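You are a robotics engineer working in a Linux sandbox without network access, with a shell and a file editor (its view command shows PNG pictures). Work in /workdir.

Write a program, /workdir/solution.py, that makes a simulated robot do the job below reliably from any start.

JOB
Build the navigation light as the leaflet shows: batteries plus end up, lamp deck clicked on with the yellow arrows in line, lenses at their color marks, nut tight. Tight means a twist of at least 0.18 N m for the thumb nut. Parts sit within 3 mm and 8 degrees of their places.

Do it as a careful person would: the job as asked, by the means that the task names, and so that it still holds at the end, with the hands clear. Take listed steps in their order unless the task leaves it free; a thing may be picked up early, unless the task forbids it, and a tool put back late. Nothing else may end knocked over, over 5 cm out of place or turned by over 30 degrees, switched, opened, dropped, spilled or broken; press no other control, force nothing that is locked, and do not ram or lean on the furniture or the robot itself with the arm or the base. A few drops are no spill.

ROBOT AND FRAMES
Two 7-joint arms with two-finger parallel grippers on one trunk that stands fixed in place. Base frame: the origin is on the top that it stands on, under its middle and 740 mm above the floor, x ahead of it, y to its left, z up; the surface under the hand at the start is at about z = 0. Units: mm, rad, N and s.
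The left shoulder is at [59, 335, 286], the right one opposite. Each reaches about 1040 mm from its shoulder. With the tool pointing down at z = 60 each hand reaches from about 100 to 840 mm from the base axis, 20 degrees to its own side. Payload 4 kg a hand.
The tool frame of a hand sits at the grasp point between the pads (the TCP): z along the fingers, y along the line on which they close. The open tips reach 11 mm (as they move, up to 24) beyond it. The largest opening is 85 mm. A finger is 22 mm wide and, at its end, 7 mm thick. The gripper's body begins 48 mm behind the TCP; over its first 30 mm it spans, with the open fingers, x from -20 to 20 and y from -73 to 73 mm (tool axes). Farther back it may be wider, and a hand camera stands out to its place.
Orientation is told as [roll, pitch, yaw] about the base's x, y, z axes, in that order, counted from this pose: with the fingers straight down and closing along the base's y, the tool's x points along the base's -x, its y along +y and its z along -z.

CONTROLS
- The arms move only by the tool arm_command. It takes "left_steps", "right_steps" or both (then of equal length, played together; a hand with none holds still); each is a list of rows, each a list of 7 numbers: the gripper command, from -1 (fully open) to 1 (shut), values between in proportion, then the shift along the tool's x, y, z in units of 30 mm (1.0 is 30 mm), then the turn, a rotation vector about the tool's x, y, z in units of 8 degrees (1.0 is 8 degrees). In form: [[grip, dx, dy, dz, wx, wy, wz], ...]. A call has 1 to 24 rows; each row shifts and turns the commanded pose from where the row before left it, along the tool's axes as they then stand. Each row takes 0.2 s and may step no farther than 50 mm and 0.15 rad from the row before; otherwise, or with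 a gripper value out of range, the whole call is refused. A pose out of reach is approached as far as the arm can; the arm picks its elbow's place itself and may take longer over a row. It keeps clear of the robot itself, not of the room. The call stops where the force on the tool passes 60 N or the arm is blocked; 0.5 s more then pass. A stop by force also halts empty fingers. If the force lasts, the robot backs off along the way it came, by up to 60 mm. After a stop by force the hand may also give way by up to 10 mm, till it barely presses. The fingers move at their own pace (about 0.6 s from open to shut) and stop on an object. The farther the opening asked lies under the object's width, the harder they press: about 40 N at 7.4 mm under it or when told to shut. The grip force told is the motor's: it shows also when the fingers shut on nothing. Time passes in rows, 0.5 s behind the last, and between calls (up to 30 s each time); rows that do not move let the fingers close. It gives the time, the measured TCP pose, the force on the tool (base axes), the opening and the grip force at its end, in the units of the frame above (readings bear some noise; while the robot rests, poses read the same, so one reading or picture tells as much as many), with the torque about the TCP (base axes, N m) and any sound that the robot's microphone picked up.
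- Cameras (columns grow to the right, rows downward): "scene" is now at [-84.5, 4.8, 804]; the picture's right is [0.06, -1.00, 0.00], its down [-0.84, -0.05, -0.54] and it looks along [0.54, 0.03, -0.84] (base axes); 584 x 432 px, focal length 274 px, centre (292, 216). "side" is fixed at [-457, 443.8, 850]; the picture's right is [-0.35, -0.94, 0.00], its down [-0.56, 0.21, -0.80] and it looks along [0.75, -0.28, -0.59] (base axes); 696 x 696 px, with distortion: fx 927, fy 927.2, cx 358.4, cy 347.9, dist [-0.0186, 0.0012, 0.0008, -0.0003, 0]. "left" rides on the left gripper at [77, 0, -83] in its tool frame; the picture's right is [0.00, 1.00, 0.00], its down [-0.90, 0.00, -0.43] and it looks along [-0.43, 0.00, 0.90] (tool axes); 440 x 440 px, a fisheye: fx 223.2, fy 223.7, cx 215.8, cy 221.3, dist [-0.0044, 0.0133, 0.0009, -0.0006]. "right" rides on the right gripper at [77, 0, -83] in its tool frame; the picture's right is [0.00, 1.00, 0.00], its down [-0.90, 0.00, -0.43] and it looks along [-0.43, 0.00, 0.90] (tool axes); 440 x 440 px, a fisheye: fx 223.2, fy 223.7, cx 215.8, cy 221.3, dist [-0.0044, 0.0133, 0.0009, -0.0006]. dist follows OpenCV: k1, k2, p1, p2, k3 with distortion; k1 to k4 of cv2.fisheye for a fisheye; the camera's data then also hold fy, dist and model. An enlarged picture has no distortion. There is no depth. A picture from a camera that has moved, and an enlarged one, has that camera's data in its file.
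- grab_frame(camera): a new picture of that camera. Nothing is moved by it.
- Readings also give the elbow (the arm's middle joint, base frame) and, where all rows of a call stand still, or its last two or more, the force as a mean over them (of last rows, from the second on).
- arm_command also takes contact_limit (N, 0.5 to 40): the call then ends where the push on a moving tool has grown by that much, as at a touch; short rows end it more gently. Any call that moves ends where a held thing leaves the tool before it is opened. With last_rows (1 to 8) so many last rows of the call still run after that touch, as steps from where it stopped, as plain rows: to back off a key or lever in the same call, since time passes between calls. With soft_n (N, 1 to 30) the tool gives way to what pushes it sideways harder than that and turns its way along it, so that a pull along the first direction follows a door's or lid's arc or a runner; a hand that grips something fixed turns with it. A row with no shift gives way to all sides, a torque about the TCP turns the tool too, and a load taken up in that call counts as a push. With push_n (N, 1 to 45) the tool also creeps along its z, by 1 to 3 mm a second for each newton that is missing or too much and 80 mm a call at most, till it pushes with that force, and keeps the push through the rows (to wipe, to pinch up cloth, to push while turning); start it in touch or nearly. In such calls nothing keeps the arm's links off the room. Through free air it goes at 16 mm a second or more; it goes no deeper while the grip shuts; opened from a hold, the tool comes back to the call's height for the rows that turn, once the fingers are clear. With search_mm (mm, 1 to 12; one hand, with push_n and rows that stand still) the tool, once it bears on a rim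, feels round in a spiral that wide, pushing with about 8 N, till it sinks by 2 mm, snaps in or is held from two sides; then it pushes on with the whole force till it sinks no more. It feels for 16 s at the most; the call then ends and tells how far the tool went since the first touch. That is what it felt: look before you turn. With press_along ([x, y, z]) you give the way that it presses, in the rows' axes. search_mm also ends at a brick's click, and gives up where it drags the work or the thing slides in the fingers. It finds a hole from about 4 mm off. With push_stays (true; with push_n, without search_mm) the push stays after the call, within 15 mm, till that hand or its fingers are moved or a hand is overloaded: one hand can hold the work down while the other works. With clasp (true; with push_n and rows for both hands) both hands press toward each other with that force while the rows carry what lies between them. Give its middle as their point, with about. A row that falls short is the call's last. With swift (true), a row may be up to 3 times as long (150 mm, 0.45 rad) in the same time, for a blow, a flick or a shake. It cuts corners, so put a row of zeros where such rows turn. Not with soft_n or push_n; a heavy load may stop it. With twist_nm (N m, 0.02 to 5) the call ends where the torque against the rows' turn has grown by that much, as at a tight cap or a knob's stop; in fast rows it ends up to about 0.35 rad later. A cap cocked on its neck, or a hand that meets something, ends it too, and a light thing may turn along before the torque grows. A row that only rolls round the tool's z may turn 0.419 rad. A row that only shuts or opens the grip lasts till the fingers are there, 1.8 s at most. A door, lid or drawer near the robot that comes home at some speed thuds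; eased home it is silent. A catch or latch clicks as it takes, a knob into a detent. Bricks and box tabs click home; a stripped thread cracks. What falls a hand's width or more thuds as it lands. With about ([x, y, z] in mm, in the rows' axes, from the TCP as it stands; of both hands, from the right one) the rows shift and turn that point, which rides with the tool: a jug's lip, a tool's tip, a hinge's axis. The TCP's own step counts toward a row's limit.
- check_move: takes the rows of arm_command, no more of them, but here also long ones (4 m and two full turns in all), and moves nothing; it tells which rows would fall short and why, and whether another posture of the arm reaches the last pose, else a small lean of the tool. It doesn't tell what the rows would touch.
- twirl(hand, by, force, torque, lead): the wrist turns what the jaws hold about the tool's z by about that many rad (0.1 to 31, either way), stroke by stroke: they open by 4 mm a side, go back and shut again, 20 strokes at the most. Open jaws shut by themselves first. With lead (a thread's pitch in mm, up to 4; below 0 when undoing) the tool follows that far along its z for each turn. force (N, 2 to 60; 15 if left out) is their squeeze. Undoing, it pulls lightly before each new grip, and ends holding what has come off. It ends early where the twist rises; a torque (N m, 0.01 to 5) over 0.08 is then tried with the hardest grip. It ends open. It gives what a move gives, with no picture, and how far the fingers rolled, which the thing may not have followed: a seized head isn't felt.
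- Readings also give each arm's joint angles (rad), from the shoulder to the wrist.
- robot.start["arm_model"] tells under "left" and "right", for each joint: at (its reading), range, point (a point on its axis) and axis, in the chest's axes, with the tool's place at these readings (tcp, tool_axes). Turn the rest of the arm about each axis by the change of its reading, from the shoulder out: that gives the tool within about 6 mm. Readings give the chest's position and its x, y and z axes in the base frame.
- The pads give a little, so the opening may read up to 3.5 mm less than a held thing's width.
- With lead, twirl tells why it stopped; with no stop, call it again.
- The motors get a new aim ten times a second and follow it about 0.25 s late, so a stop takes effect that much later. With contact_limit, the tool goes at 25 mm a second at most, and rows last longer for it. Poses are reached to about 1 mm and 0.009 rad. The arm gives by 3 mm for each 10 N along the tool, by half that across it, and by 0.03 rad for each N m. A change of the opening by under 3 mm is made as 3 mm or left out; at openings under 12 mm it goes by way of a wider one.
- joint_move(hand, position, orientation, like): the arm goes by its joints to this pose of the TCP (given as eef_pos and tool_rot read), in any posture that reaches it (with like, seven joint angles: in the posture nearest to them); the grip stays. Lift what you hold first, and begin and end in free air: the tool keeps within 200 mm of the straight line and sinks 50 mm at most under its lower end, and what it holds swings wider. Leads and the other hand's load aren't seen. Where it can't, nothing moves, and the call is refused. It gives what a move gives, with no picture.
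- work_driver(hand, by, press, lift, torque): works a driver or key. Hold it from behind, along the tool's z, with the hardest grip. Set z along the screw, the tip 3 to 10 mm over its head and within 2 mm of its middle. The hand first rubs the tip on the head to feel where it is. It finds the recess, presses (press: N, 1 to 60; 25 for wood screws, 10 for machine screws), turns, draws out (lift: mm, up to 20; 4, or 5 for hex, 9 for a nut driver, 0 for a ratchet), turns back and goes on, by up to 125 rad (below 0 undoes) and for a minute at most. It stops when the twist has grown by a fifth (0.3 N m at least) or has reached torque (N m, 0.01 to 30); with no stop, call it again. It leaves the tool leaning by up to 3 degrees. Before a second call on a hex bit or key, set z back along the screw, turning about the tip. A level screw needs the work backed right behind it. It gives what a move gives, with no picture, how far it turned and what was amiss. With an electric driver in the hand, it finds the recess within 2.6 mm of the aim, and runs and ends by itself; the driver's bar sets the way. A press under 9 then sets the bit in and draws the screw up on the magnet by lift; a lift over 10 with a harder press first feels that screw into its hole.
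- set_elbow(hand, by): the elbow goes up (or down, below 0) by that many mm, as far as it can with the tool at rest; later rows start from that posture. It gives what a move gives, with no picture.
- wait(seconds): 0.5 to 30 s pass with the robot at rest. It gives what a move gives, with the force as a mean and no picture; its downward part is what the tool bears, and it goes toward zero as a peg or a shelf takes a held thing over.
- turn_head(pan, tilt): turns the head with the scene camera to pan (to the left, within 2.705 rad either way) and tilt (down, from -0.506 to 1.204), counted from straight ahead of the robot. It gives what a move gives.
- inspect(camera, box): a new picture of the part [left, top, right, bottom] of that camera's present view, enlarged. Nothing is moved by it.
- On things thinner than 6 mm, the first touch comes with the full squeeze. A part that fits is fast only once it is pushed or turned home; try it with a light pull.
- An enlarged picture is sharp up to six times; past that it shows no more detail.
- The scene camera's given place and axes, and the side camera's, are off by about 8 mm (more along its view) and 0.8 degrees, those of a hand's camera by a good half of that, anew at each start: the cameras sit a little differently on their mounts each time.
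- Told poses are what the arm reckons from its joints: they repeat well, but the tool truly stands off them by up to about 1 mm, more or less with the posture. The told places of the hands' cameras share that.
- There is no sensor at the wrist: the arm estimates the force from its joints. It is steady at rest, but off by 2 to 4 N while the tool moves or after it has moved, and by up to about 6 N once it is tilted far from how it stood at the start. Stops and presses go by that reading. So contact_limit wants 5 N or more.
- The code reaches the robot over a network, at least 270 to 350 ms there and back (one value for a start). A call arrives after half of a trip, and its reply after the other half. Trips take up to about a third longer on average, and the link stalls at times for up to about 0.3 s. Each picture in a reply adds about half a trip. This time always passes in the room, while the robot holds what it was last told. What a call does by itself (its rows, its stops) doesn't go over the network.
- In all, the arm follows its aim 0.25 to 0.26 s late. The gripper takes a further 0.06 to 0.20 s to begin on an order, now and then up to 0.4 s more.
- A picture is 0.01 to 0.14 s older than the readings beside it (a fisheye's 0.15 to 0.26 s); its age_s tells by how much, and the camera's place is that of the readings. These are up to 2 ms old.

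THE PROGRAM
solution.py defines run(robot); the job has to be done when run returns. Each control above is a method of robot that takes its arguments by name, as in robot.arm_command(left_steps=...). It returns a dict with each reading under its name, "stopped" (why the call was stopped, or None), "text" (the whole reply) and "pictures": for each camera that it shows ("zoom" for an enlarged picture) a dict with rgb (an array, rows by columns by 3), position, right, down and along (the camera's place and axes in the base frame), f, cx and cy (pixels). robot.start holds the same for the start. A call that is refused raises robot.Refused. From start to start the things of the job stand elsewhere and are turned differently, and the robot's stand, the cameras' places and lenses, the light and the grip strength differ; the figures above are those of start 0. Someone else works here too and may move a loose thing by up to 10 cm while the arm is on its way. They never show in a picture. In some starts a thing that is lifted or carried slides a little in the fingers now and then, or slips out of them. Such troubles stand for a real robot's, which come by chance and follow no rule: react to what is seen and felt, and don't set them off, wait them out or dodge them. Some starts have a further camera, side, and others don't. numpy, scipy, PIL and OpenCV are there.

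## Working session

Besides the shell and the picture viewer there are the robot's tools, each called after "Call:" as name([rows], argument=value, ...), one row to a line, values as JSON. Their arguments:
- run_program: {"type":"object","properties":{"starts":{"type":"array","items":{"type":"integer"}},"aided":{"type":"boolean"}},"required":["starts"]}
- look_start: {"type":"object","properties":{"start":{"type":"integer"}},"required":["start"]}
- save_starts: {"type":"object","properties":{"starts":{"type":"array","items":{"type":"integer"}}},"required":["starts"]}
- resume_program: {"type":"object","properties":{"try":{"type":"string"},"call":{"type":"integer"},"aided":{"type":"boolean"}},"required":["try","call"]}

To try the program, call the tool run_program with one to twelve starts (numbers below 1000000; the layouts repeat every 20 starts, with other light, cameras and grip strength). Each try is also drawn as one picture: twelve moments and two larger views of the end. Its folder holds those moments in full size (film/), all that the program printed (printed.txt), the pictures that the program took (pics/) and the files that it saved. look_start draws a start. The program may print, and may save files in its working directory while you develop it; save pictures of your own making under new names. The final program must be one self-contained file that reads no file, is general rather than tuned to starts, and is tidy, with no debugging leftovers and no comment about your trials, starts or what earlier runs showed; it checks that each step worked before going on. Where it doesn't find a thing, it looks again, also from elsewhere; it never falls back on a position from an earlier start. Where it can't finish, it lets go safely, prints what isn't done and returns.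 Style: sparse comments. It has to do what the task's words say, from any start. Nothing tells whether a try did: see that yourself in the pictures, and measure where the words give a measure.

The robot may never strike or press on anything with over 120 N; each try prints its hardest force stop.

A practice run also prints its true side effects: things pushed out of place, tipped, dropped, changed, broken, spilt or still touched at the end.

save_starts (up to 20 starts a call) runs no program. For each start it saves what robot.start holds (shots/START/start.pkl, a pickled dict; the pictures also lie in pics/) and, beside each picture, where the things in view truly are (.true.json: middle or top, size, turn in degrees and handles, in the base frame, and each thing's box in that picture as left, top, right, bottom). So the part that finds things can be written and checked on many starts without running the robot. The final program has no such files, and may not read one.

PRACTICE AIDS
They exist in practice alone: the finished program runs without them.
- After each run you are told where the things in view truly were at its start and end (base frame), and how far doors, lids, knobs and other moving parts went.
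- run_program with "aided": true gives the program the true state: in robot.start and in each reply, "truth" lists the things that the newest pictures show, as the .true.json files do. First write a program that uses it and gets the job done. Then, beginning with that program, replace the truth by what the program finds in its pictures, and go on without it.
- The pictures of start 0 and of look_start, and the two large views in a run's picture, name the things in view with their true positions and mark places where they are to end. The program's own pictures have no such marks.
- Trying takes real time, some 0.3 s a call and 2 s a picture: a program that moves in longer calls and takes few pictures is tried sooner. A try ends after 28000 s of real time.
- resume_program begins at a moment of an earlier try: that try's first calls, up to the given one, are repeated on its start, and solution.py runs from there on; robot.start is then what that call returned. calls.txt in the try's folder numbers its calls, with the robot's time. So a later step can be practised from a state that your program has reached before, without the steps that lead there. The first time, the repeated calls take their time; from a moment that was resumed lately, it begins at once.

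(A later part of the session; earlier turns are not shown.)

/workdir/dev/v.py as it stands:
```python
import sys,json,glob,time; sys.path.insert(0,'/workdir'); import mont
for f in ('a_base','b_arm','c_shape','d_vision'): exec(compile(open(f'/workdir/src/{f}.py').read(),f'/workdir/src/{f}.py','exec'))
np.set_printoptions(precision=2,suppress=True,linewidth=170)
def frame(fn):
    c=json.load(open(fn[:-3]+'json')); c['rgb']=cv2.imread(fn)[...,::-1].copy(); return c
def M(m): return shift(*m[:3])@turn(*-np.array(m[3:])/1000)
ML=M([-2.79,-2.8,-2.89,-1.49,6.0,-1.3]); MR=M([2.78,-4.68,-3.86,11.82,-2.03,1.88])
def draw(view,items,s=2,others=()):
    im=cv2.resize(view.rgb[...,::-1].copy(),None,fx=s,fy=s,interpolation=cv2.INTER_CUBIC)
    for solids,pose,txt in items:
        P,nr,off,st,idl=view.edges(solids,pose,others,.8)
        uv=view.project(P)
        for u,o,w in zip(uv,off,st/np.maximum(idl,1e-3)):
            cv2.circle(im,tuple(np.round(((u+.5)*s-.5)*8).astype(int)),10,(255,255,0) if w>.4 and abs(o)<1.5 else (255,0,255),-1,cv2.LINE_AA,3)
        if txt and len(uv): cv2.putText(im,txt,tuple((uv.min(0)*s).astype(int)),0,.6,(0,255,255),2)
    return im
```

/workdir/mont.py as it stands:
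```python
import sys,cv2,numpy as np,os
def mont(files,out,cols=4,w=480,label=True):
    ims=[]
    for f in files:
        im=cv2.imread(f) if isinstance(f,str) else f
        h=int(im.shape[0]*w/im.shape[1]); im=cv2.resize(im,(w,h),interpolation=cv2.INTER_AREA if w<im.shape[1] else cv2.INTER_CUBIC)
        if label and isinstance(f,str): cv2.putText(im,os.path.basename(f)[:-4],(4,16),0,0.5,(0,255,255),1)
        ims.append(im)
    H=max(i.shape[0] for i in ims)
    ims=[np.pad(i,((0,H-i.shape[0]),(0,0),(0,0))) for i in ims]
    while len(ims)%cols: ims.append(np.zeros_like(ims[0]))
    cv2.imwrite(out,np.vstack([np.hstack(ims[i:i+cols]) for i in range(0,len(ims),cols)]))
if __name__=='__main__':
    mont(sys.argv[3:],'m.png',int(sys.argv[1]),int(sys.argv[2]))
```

Call:
run_program(starts=[2], aided=true)

```text
start 2: the program crashed; ended at 161 s after 80 calls; force stops 0; side effects: none; picture: runs/015_start2/film.png
truly, at the start (base frame, mm): light base middle [284.0, 115.0, 22.0], turned -40.0 degrees; battery middle [271.0, 216.0, 25.0], turned -79.0 degrees; battery middle [543.0, 392.0, 25.0], turned -130.0 degrees; battery middle [360.0, -2.0, 25.0], turned -171.0 degrees; battery middle [255.0, -87.0, 25.0], turned 13.0 degrees; seal ring middle [444.0, -13.0, 4.0], turned 73.0 degrees; lamp ring middle [296.0, -11.0, 10.0], turned -86.0 degrees; lens segment middle [496.0, 74.0, 18.0], turned 127.0 degrees; lens segment middle [530.0, 224.0, 18.0], turned 38.0 degrees; lens segment middle [490.0, 291.0, 18.0], turned -69.0 degrees; lid middle [285.0, -175.0, 8.0], turned 19.0 degrees; lamp deck middle [167.0, -182.0, 32.0], turned -36.0 degrees; thumb nut middle [426.0, -258.0, 8.0], turned -48.0 degrees; cell block middle [420.0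, 168.0, 9.0], turned -90.0 degrees; navigation light leaflet middle [651.0, -92.0, 133.0], turned -92.0 degrees
truly, at the end (base frame, mm): light base middle [284.0, 115.0, 22.0], turned -40.0 degrees; battery middle [284.0, 102.0, 43.0], turned -124.0 degrees; battery middle [543.0, 392.0, 25.0], turned -130.0 degrees; battery middle [360.0, -2.0, 25.0], turned -171.0 degrees; battery middle [255.0, -87.0, 25.0], turned 13.0 degrees; seal ring middle [444.0, -13.0, 4.0], turned 73.0 degrees; lamp ring middle [296.0, -11.0, 10.0], turned -86.0 degrees; lens segment middle [496.0, 74.0, 18.0], turned 127.0 degrees; lens segment middle [530.0, 224.0, 18.0], turned 38.0 degrees; lens segment middle [490.0, 291.0, 18.0], turned -69.0 degrees; lid middle [285.0, -175.0, 8.0], turned 19.0 degrees; lamp deck middle [167.0, -182.0, 32.0], turned -36.0 degrees; thumb nut middle [426.0, -258.0, 8.0], turned -48.0 degrees; cell block middle [420.0, 168.0, 9.0], turned -90.0 degrees; navigation light leaflet middle [651.0, -92.0, 133.0], turned -92.0 degrees
Traceback (most recent call last):
  File "solution.py", line 1556, in run
    job.build_in(shape)
    ~~~~~~~~~~~~^^^^^^^
  File "solution.py", line 1534, in build_in
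    move = self.pick(part, lambda: self.choose(part))
  File "solution.py", line 1307, in pick
    raise Setback(f"no hand reaches the {part.name}")
<run_path>.Setback: no hand reaches the battery
```

```bash
cd /workdir; R=runs/015_start2; sed -n '/^calibrated right/,$p' $R/log.txt | cut -c1-230; python3 mont.py 4 480 $(ls $R/o*.jpg | tail -12)
```

```text
calibrated right q0.78 (284.2 115.2 -0.0|y50.0 t0.0) [((0.04), (0.8)), ((0.08), (0.75)), ((0.19), (0.8)), ((0.07), (0.81)), ((0.21), (0.75))] [ 2.78 -4.51 -3.76] [-10.93   3.02  -1.49]
search battery None
  #37 [82.6] joint r  p[511.2, -329.2, 643.6] r[0.354, 0.719, -2.629] F[-0.6, 0.1, -0.5] Tz0.09 w85.3/0.0  
  #46 [95.7] joint l  p[292.8, 375.6, 230.0] r[0.0, -0.003, -0.524] F[-2.6, 0.3, 0.1] Tz0.06 w85.3/0.1  
   seen red lens 0.72 s0.23 (491.0 102.5 0.0|y-89.5 t0.0) was (510.7 53.3 0.0|y126.8 t0.0)
   seen green lens 0.67 s0.24 (509.8 210.0 0.0|y44.6 t0.0) was (513.1 204.2 0.0|y42.4 t0.0)
  #48 [100.8] joint l  p[468.7, 67.9, 312.2] r[0.047, -0.209, -1.048] F[-0.2, 0.3, 0.7] Tz-0.08 w85.3/0.0  
  #49 [103.7] joint l  p[249.6, -348.6, 229.3] r[0.005, -0.433, -1.571] F[-2.5, -0.4, -0.1] Tz0.28 w85.3/0.1  
   seen thumb nut 0.75 s0.56 (426.6 -257.6 -0.0|y0.0 t0.0) was (430.9 -248.2 -0.0|y0.0 t0.0)
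  #51 [108.3] joint l  p[250.0, 90.7, 230.3] r[-0.004, -0.002, -1.569] F[-0.1, -0.6, 0.8] Tz0.01 w85.3/0.0  
   seen red lens 0.74 s0.33 (510.6 55.7 -0.0|y128.0 t0.0) was (491.0 102.5 0.0|y-89.5 t0.0)
  #53 [113.6] joint l  p[206.6, -165.2, 229.8] r[0.002, 0.003, -2.621] F[-1.5, 0.6, 0.6] Tz-0.08 w85.3/0.1  
   seen lid 0.91 s0.36 (284.0 -175.6 0.0|y-0.0 t0.0) was (290.0 -167.0 -0.0|y0.0 t0.0)
   seen lamp ring 0.69 s0.42 (296.3 -6.9 0.0|y-0.0 t0.0) was (296.3 -18.1 0.0|y-0.0 t0.0)
  #55 [120.2] joint l  p[479.7, 350.5, 230.4] r[0.0, -0.002, -1.576] F[-1.6, 1.2, 2.2] Tz0.02 w85.3/0.1  
   seen lamp ring 0.66 s0.27 (245.1 188.6 -0.0|y-0.0 t0.0) was (296.3 -6.9 0.0|y-0.0 t0.0)
  #57 [125.4] joint l  p[429.8, -303.4, 208.1] r[0.436, -0.003, -3.142] F[-1.2, 0.0, 0.8] Tz0.1 w85.3/0.1  
   seen battery 0.61 s0.54 (362.4 -10.3 6.9|y-60.7 t90.0) was None
STATE 58 0
pick battery right True cost 1.24 tool (274.5 213.7 59.0|y-40.0 t0.0) goal (285.4 101.5 10.0|y-85.0 t0.0)
  #59 [130.0] joint l  p[510.3, 329.5, 643.2] r[0.634, 0.504, -2.155] F[-0.2, 0.6, -0.3] Tz0.31 w85.3/0.1  
  #60 [133.9] joint r  p[274.2, 214.2, 143.9] r[0.001, 0.0, -0.698] F[1.9, 0.2, 0.5] Tz0.04 w85.3/0.0  
  #61 [135.3] arm_c r  p[274.5, 214.2, 143.6] r[0.001, 0.0, -0.698] F[0.9, 0.4, -0.4] Tz0.15 w32.3/0.0  
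   seen cell block 0.89 s0.71 (479.8 223.9 0.0|y177.8 t0.0) was (419.7 167.3 0.0|y-90.0 t0.0)
   seen lamp ring 0.55 s0.90 (282.0 207.3 0.0|y0.0 t0.0) was (245.1 188.6 -0.0|y-0.0 t0.0)
   measure battery 0.88 (272.2 215.9 -0.0|y-0.0 t0.0) was (269.9 217.6 -0.0|y0.0 t0.0) TRUE d[-1.1  1.6 -0. ] y-79.0 t0
pick battery right True cost 0.13 tool (276.8 212.0 59.0|y-40.0 t0.0) goal (285.4 101.5 10.0|y-85.0 t0.0)
  #64 [138.4] arm_c r  p[276.9, 211.3, 144.4] r[0.001, 0.0, -0.698] F[0.6, 0.3, -0.7] Tz0.12 w32.3/0.0  
   measure battery 0.87 (271.7 215.9 -0.0|y-0.0 t0.0) was (272.2 215.9 -0.0|y-0.0 t0.0) TRUE d[ 1.2 -0.1 -0. ] y-79.0 t0
  #66 [140.3] arm_c r  p[276.8, 211.5, 90.3] r[0.0, -0.002, -0.698] F[0.2, -1.0, 0.2] Tz0.08 w32.3/0.2  
  #67 [142.5] arm_c r {'contact_limit': 9} p[275.9, 211.1, 58.8] r[0.001, 0.0, -0.698] F[1.4, -0.8, 1.1] Tz0.26 w32.3/0.1  
  #68 [143.9] arm_c r  p[275.7, 212.5, 59.5] r[0.003, 0.0, -0.698] F[0.8, -1.1, 1.2] Tz0.19 w13.9/43.3  
  #69 [145.5] arm_c r  p[276.3, 212.0, 130.7] r[0.0, 0.0, -0.698] F[0.2, -0.5, 0.3] Tz0.36 w13.9/42.3  
  #70 [148.4] joint r  p[288.3, 69.9, 131.3] r[0.003, 0.0, -1.483] F[-0.1, -0.7, -0.3] Tz0.27 w13.9/42.4  
   measure base 0.97 (284.2 115.3 -0.0|y49.9 t0.0) was (284.2 115.2 -0.0|y50.0 t0.0) TRUE d[0.2 0.2 0.2] y-40.0 t0
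   grip battery q0.86 [-0.1 0.2 -0.1|-0.0 -0.1 0.1] loose q0.87 [0.1 0.1 -0.6|0.1 -0.1 1.9] TRUE d[-0.2 -0.9 -1.2] y-124.0 t1
  #73 [150.8] arm_c r  p[284.7, 96.6, 131.1] r[0.003, 0.0, -1.482] F[0.9, -0.9, -1.2] Tz0.19 w13.9/43.0  
  #74 [152.0] arm_c r  p[285.5, 97.4, 107.4] r[0.003, 0.002, -1.483] F[-0.5, -0.4, 0.4] Tz0.07 w13.9/42.4  
  #75 [154.5] arm_c r {'contact_limit': 7} p[285.0, 96.6, 77.2] r[0.003, 0.0, -1.483] F[-0.7, -0.1, 1.2] Tz0.27 w13.9/42.1 STOP:stopped in row 8 (right hand): the force on the tool changed by as much as was asked; the commanded po
   battery height 7.8 off [-0.6   0.09]
  #76 [156.1] arm_c r {'push_n': 10} p[285.0, 96.6, 77.2] r[0.005, 0.002, -1.482] F[-2.1, -3.2, 10.7] Tz0.29 w13.9/42.8  
   battery height 7.8 off [-0.5   0.22]
  #77 [157.7] arm_c r  p[285.0, 96.6, 77.1] r[0.003, 0.002, -1.483] F[0.3, -0.1, 1.3] Tz0.29 w22.4/0.0  
  #78 [159.5] arm_c r  p[285.4, 96.0, 136.9] r[0.005, 0.002, -1.483] F[0.5, -0.8, -1.7] Tz0.15 w22.4/0.1  
   measure base 0.96 (284.1 115.1 -0.0|y49.9 t0.0) was (284.2 115.3 -0.0|y49.9 t0.0) TRUE d[0.2 0.3 0.2] y-40.0 t0
   confirm battery q0.87 (-9.7 -9.2 18.5|y-135.0 t0.4) TRUE d[ 0.9 -0.1  0.5] y-124.0 t0
STATE 80 1
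```

View /workdir/m.png

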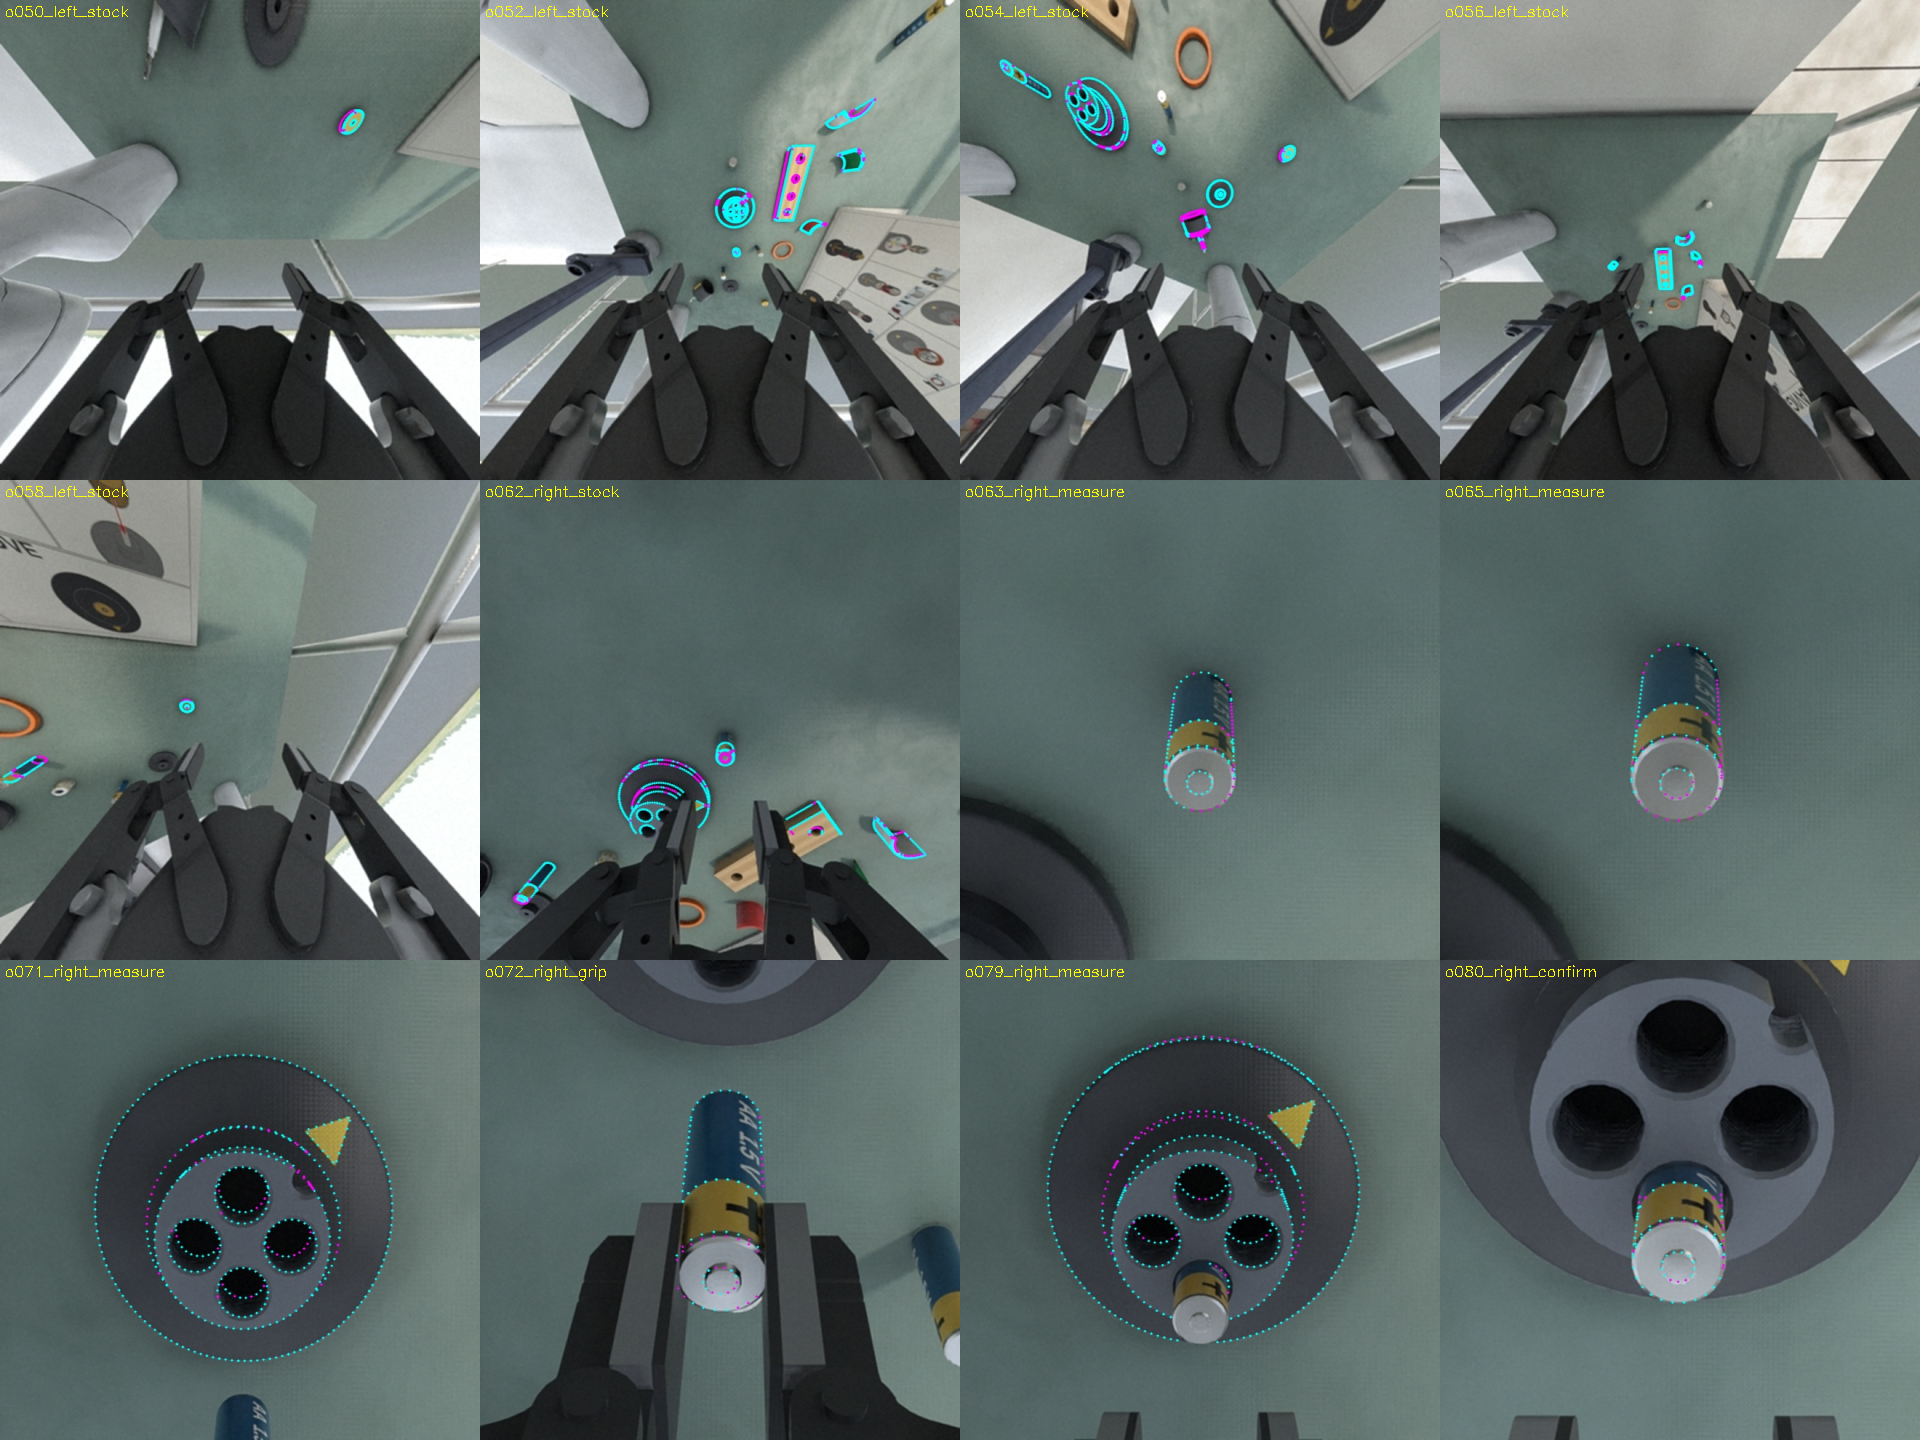

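```bash
cd /workdir; R=runs/015_start2; python3 mont.py 3 640 $R/pics/0{09,10,11,12,13,14}_zoom.png; cat dev/t1.py; cat $R/pics/010_zoom.json; head -30 $R/log.txt | cut -c1-150
```

```text
from v import *
ims=[]
for s in range(20,26):
    fs=sorted(glob.glob(f'/workdir/runs/009_start{s}/pics/*zoom.png')); tr=json.load(open(f'/workdir/runs/009_start{s}/truth.json'))
    tint=table_tint(frame(fs[1])['rgb']); t0=time.time(); out=[]
    v=View(frame(glob.glob(f'/workdir/runs/009_start{s}/pics/00[1-9]_scene.png')[0]),np.eye(4),tint); Lf=find_leaflet(v)
    t=[t for t in tr if 'leaflet' in t['name']][0]; T=shift(*t['centre'][:2])@turn(z=(t['yaw']-90)*DEG)@shift(96.5)
    print(s,'leaflet',(inverse(T)@Lf)[:2,3],round(heading((inverse(T)@Lf)[:2,0])/DEG,1),round(time.time()-t0,1))
    for k,f in enumerate(fs):
        v=View(frame(f),np.eye(4),tint,[(LEAFLET,Lf@turn(x=np.pi/2)),(TRUNK,np.eye(4))]); items=[]
        for sh in SHAPES:
            for sc,T in detect(v,sh):
                c=apply(T,sh.centre); t=min(tr,key=lambda t:np.linalg.norm(c[:2]-t['centre'][:2])); d=np.linalg.norm(c[:2]-t['centre'][:2])
                ok=d<45 and t['name'].replace('light ','').replace(' segment','') in sh.name
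                out.append((sh.name,ok,round(float(sc),2),'' if ok else t['name'][:6] if d<60 else str(c[:2].astype(int)))); items.append((sh.solids,T,f'{sh.name[:6]} {sc:.2f}'))
        if k==1 or (k==4 and s in(20,22)): ims.append(draw(v,items))
    print(s,np.round(tint,2),round(time.time()-t0,1))
    print('  '+'; '.join(f"{sh.name} {' '.join(str(o[2]) for o in out if o[0]==sh.name and o[1])} "+''.join(f'!{o[2]}{o[3]} ' for o in out if o[0]==sh.name and not o[1]) for sh in SHAPES))
mont.mont(ims[:4],'/workdir/m.png',2,980)
{"position": [-92.2, 0.0, 796.5], "right": [0.0004, -1.0, 0.0], "down": [-0.8917, -0.0003, -0.4525], "along": [0.4525, 0.0002, -0.8917], "f": 794.6, "cx": 293.7, "cy": 96.8, "age_s": 0.121}  #1 [1.5] arm_c l  p[491.4, 231.1, 431.0] r[-0.002, -0.002, 0.002] F[-1.7, 1.5, 1.8] Tz-0.11 w85.3/0.1  
  #2 [2.9] arm_c r  p[435.3, -145.7, 430.7] r[0.002, -0.002, 0.0] F[0.7, -0.6, -1.3] Tz0.16 w85.3/0.0  
  #3 [6.2] joint l  p[510.6, 327.9, 644.2] r[-0.748, -0.3, 1.26] F[1.4, -1.5, 0.3] Tz0.36 w85.3/0.2  
  #4 [9.1] joint r  p[510.8, -328.8, 643.7] r[0.744, -0.298, -1.262] F[-0.8, -1.2, -0.6] Tz0.04 w85.3/0.1  
leaflet (568.0 -93.0 0.0|y177.3 t0.0)
   seen lid 0.94 s0.19 (288.0 -178.3 0.0|y0.0 t0.0) was None
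   seen base 0.93 s0.20 (288.7 114.7 0.0|y50.3 t0.0) was None
   seen green lens 0.91 s0.19 (524.5 211.3 0.0|y37.9 t0.0) was None
   seen cell block 0.87 s0.20 (427.9 169.2 0.0|y89.5 t0.0) was None
   seen battery 0.85 s0.20 (277.0 217.1 -0.0|y-0.0 t0.0) was None
   seen thumb nut 0.84 s0.21 (432.2 -264.3 -0.0|y0.0 t0.0) was None
   seen seal ring 0.78 s0.20 (451.0 -15.9 0.0|y0.0 t0.0) was None
   seen lamp deck 0.75 s0.20 (205.8 -147.9 30.4|y-135.3 t88.5) was None
   seen red lens 0.74 s0.21 (518.5 55.0 0.0|y126.9 t0.0) was None
   seen battery 0.66 s0.20 (258.6 -89.5 0.0|y0.0 t0.0) was None
   seen white lens 0.65 s0.20 (493.8 310.6 -0.0|y-92.6 t0.0) was None
   seen battery 0.63 s0.20 (556.6 395.4 -0.0|y-0.0 t0.0) was None
   seen lamp ring 0.60 s0.18 (301.1 -12.8 0.0|y0.0 t0.0) was None
  #14 [22.9] joint l  p[338.2, 114.5, 211.8] r[0.0, -0.005, -0.002] F[-0.6, 1.6, -0.3] Tz-0.02 w85.3/0.0  
   seen lid 0.92 s0.38 (290.0 -167.0 -0.0|y0.0 t0.0) was (288.0 -178.3 0.0|y0.0 t0.0)
   seen green lens 0.84 s0.28 (514.9 218.0 -0.0|y35.0 t0.0) was (524.5 211.3 0.0|y37.9 t0.0)
   seen lamp deck 0.71 s0.51 (209.7 -137.4 30.4|y-133.0 t88.5) was (205.8 -147.9 30.4|y-135.3 t88.5)
   seen red lens 0.67 s0.30 (475.6 93.9 0.0|y-57.7 t0.0) was (518.5 55.0 0.0|y126.9 t0.0)
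   seen battery 0.62 s0.42 (259.9 -81.6 -0.0|y0.0 t0.0) was (258.6 -89.5 0.0|y0.0 t0.0)
   seen thumb nut 0.56 s0.31 (430.9 -248.2 -0.0|y0.0 t0.0) was (432.2 -264.3 -0.0|y0.0 t0.0)
   measure base 0.99 (286.4 119.0 -0.0|y50.2 t0.0) was (287.1 119.8 0.0|y52.0 t0.0) TRUE d[3.1 4.8 0.3] y-40.0 t0
  #17 [29.1] joint l  p[294.9, 124.4, 92.4] r[0.002, 0.004, 0.522] F[-1.4, 0.8, 0.4] Tz-0.02 w85.3/0.1  
  #19 [40.9] joint l  p[232.8, 74.1, 82.1] r[0.003, 0.002, -2.449] F[-3.3, 0.9, -1.2] Tz0.04 w85.3/0.0  
  #21 [42.9] joint l  p[274.7, 102.5, 132.5] r[0.002, -0.003, -2.18] F[1.1, -1.1, -0.6] Tz-0.12 w85.3/0.0  
  #23 [46.3] joint l  p[263.2, -9.3, 171.9] r[0.002, 0.002, -1.749] F[-2.1, 1.8, -0.1] Tz0.02 w85.3/0.0  
```

View /workdir/m.png

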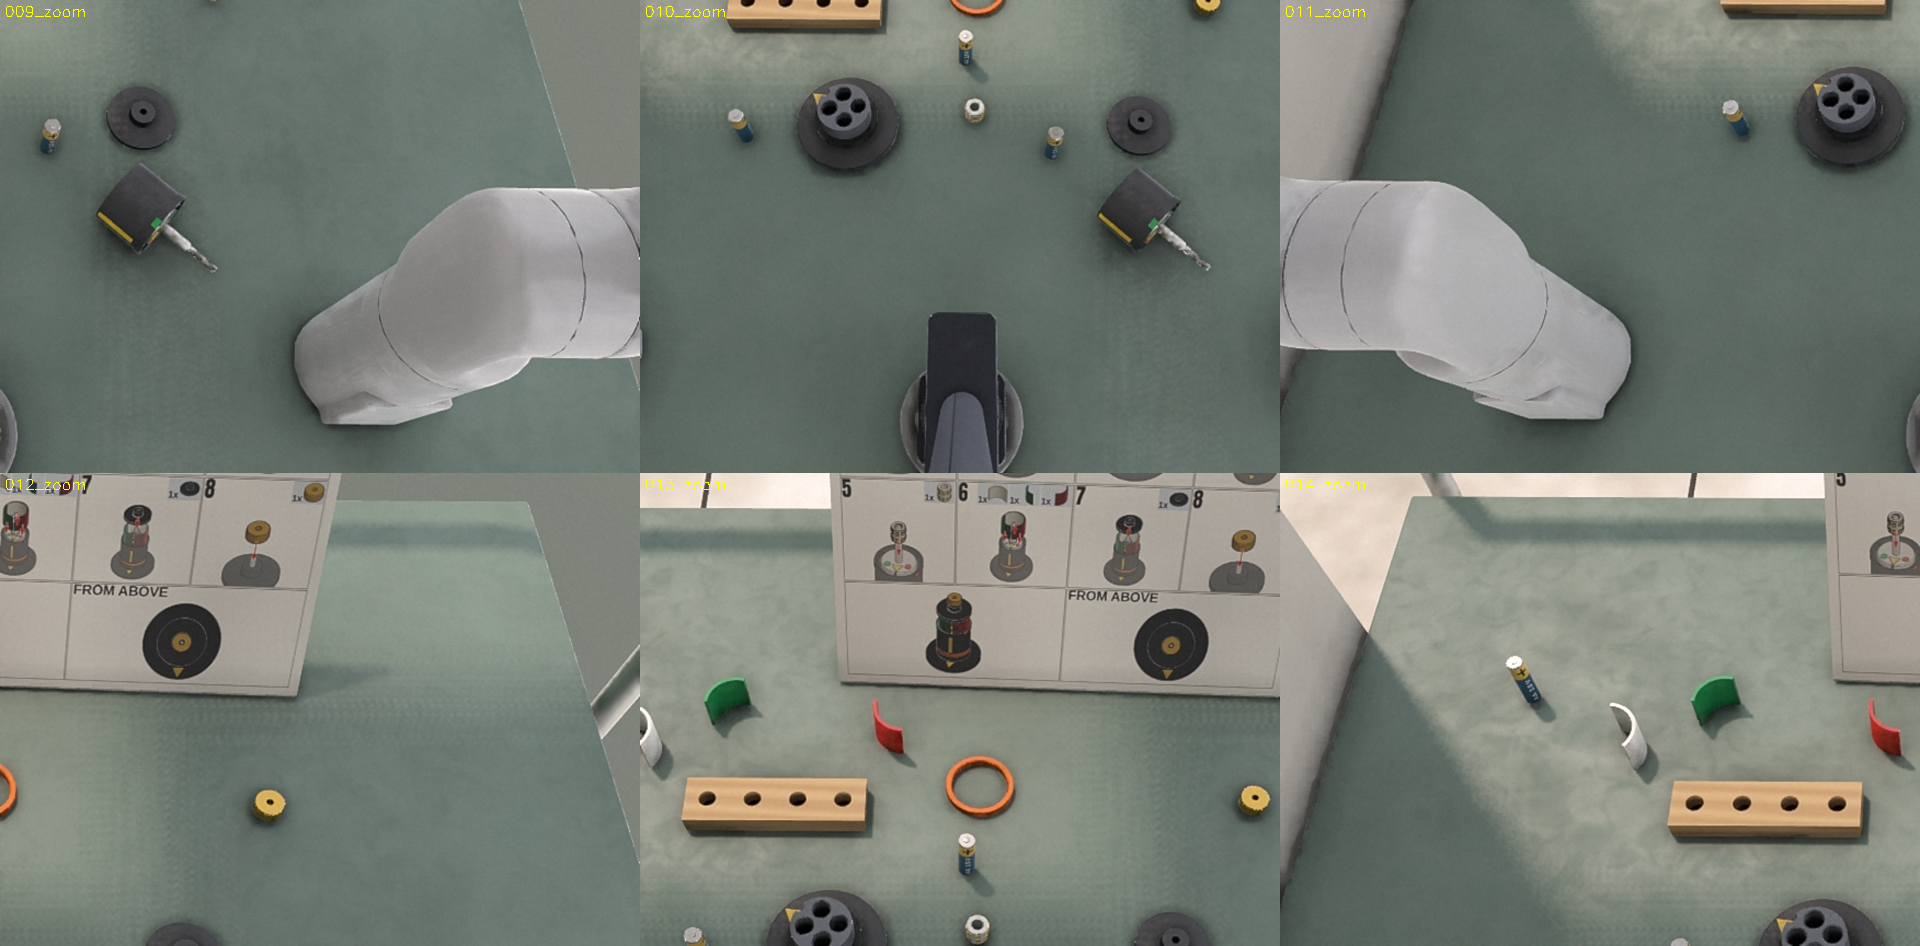

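```bash
cd /workdir; ls; wc -l src/*.py dev/*.py; cat mk.py
```

```text
__pycache__
dev
m.png
m2.png
mk.py
mk.sh
mont.py
pics
runs
shots
solution.py
src
src_old1
start0
    72 src/a_base.py
   132 src/b_arm.py
   187 src/c_shape.py
   291 src/d_vision.py
   242 src/e_rig.py
   200 src/f_bench.py
   293 src/g_hands.py
   140 src/h_job.py
    43 dev/bundle.py
    16 dev/col.py
    11 dev/col2.py
    11 dev/d1.py
    25 dev/d2.py
    16 dev/d3.py
     9 dev/d4.py
     9 dev/d5.py
    59 dev/dbg.py
    48 dev/dims.py
    16 dev/kin.py
    27 dev/m1.py
    45 dev/meas.py
     2 dev/model.py
    19 dev/t1.py
    16 dev/t2.py
    14 dev/t3.py
    13 dev/top.py
    16 dev/v.py
    23 dev/x1.py
    17 dev/x10.py
    18 dev/x2.py
    30 dev/x3.py
    25 dev/x4.py
    31 dev/x5.py
    31 dev/x6.py
    18 dev/x7.py
    42 dev/x8.py
    29 dev/x9.py
   112 dev/xlib.py
  2348 total
#!/usr/bin/env python3
# mk.py [stop N] [resume state.pkl] [extra file] | final
import sys,glob,base64,py_compile,re
a=sys.argv[1:]; src=''.join(open(f).read() for f in sorted(glob.glob('/workdir/src/[a-h]_*.py')))
if a==['final']:
    src=''.join(l for l in src.splitlines(True) if not l.rstrip().endswith('# dbg'))
else:
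    o=dict(zip(a[::2],a[1::2]))
    src+=open('/workdir/dev/dbg.py').read()+f"\nSTOP={o.get('stop')}\nRESUME={base64.b64encode(open(o['resume'],'rb').read()) if 'resume' in o else None!r}\n"
    if 'extra' in o: src+=open(o['extra']).read()
open('/workdir/solution.py','w').write(src); py_compile.compile('/workdir/solution.py',doraise=True)
```

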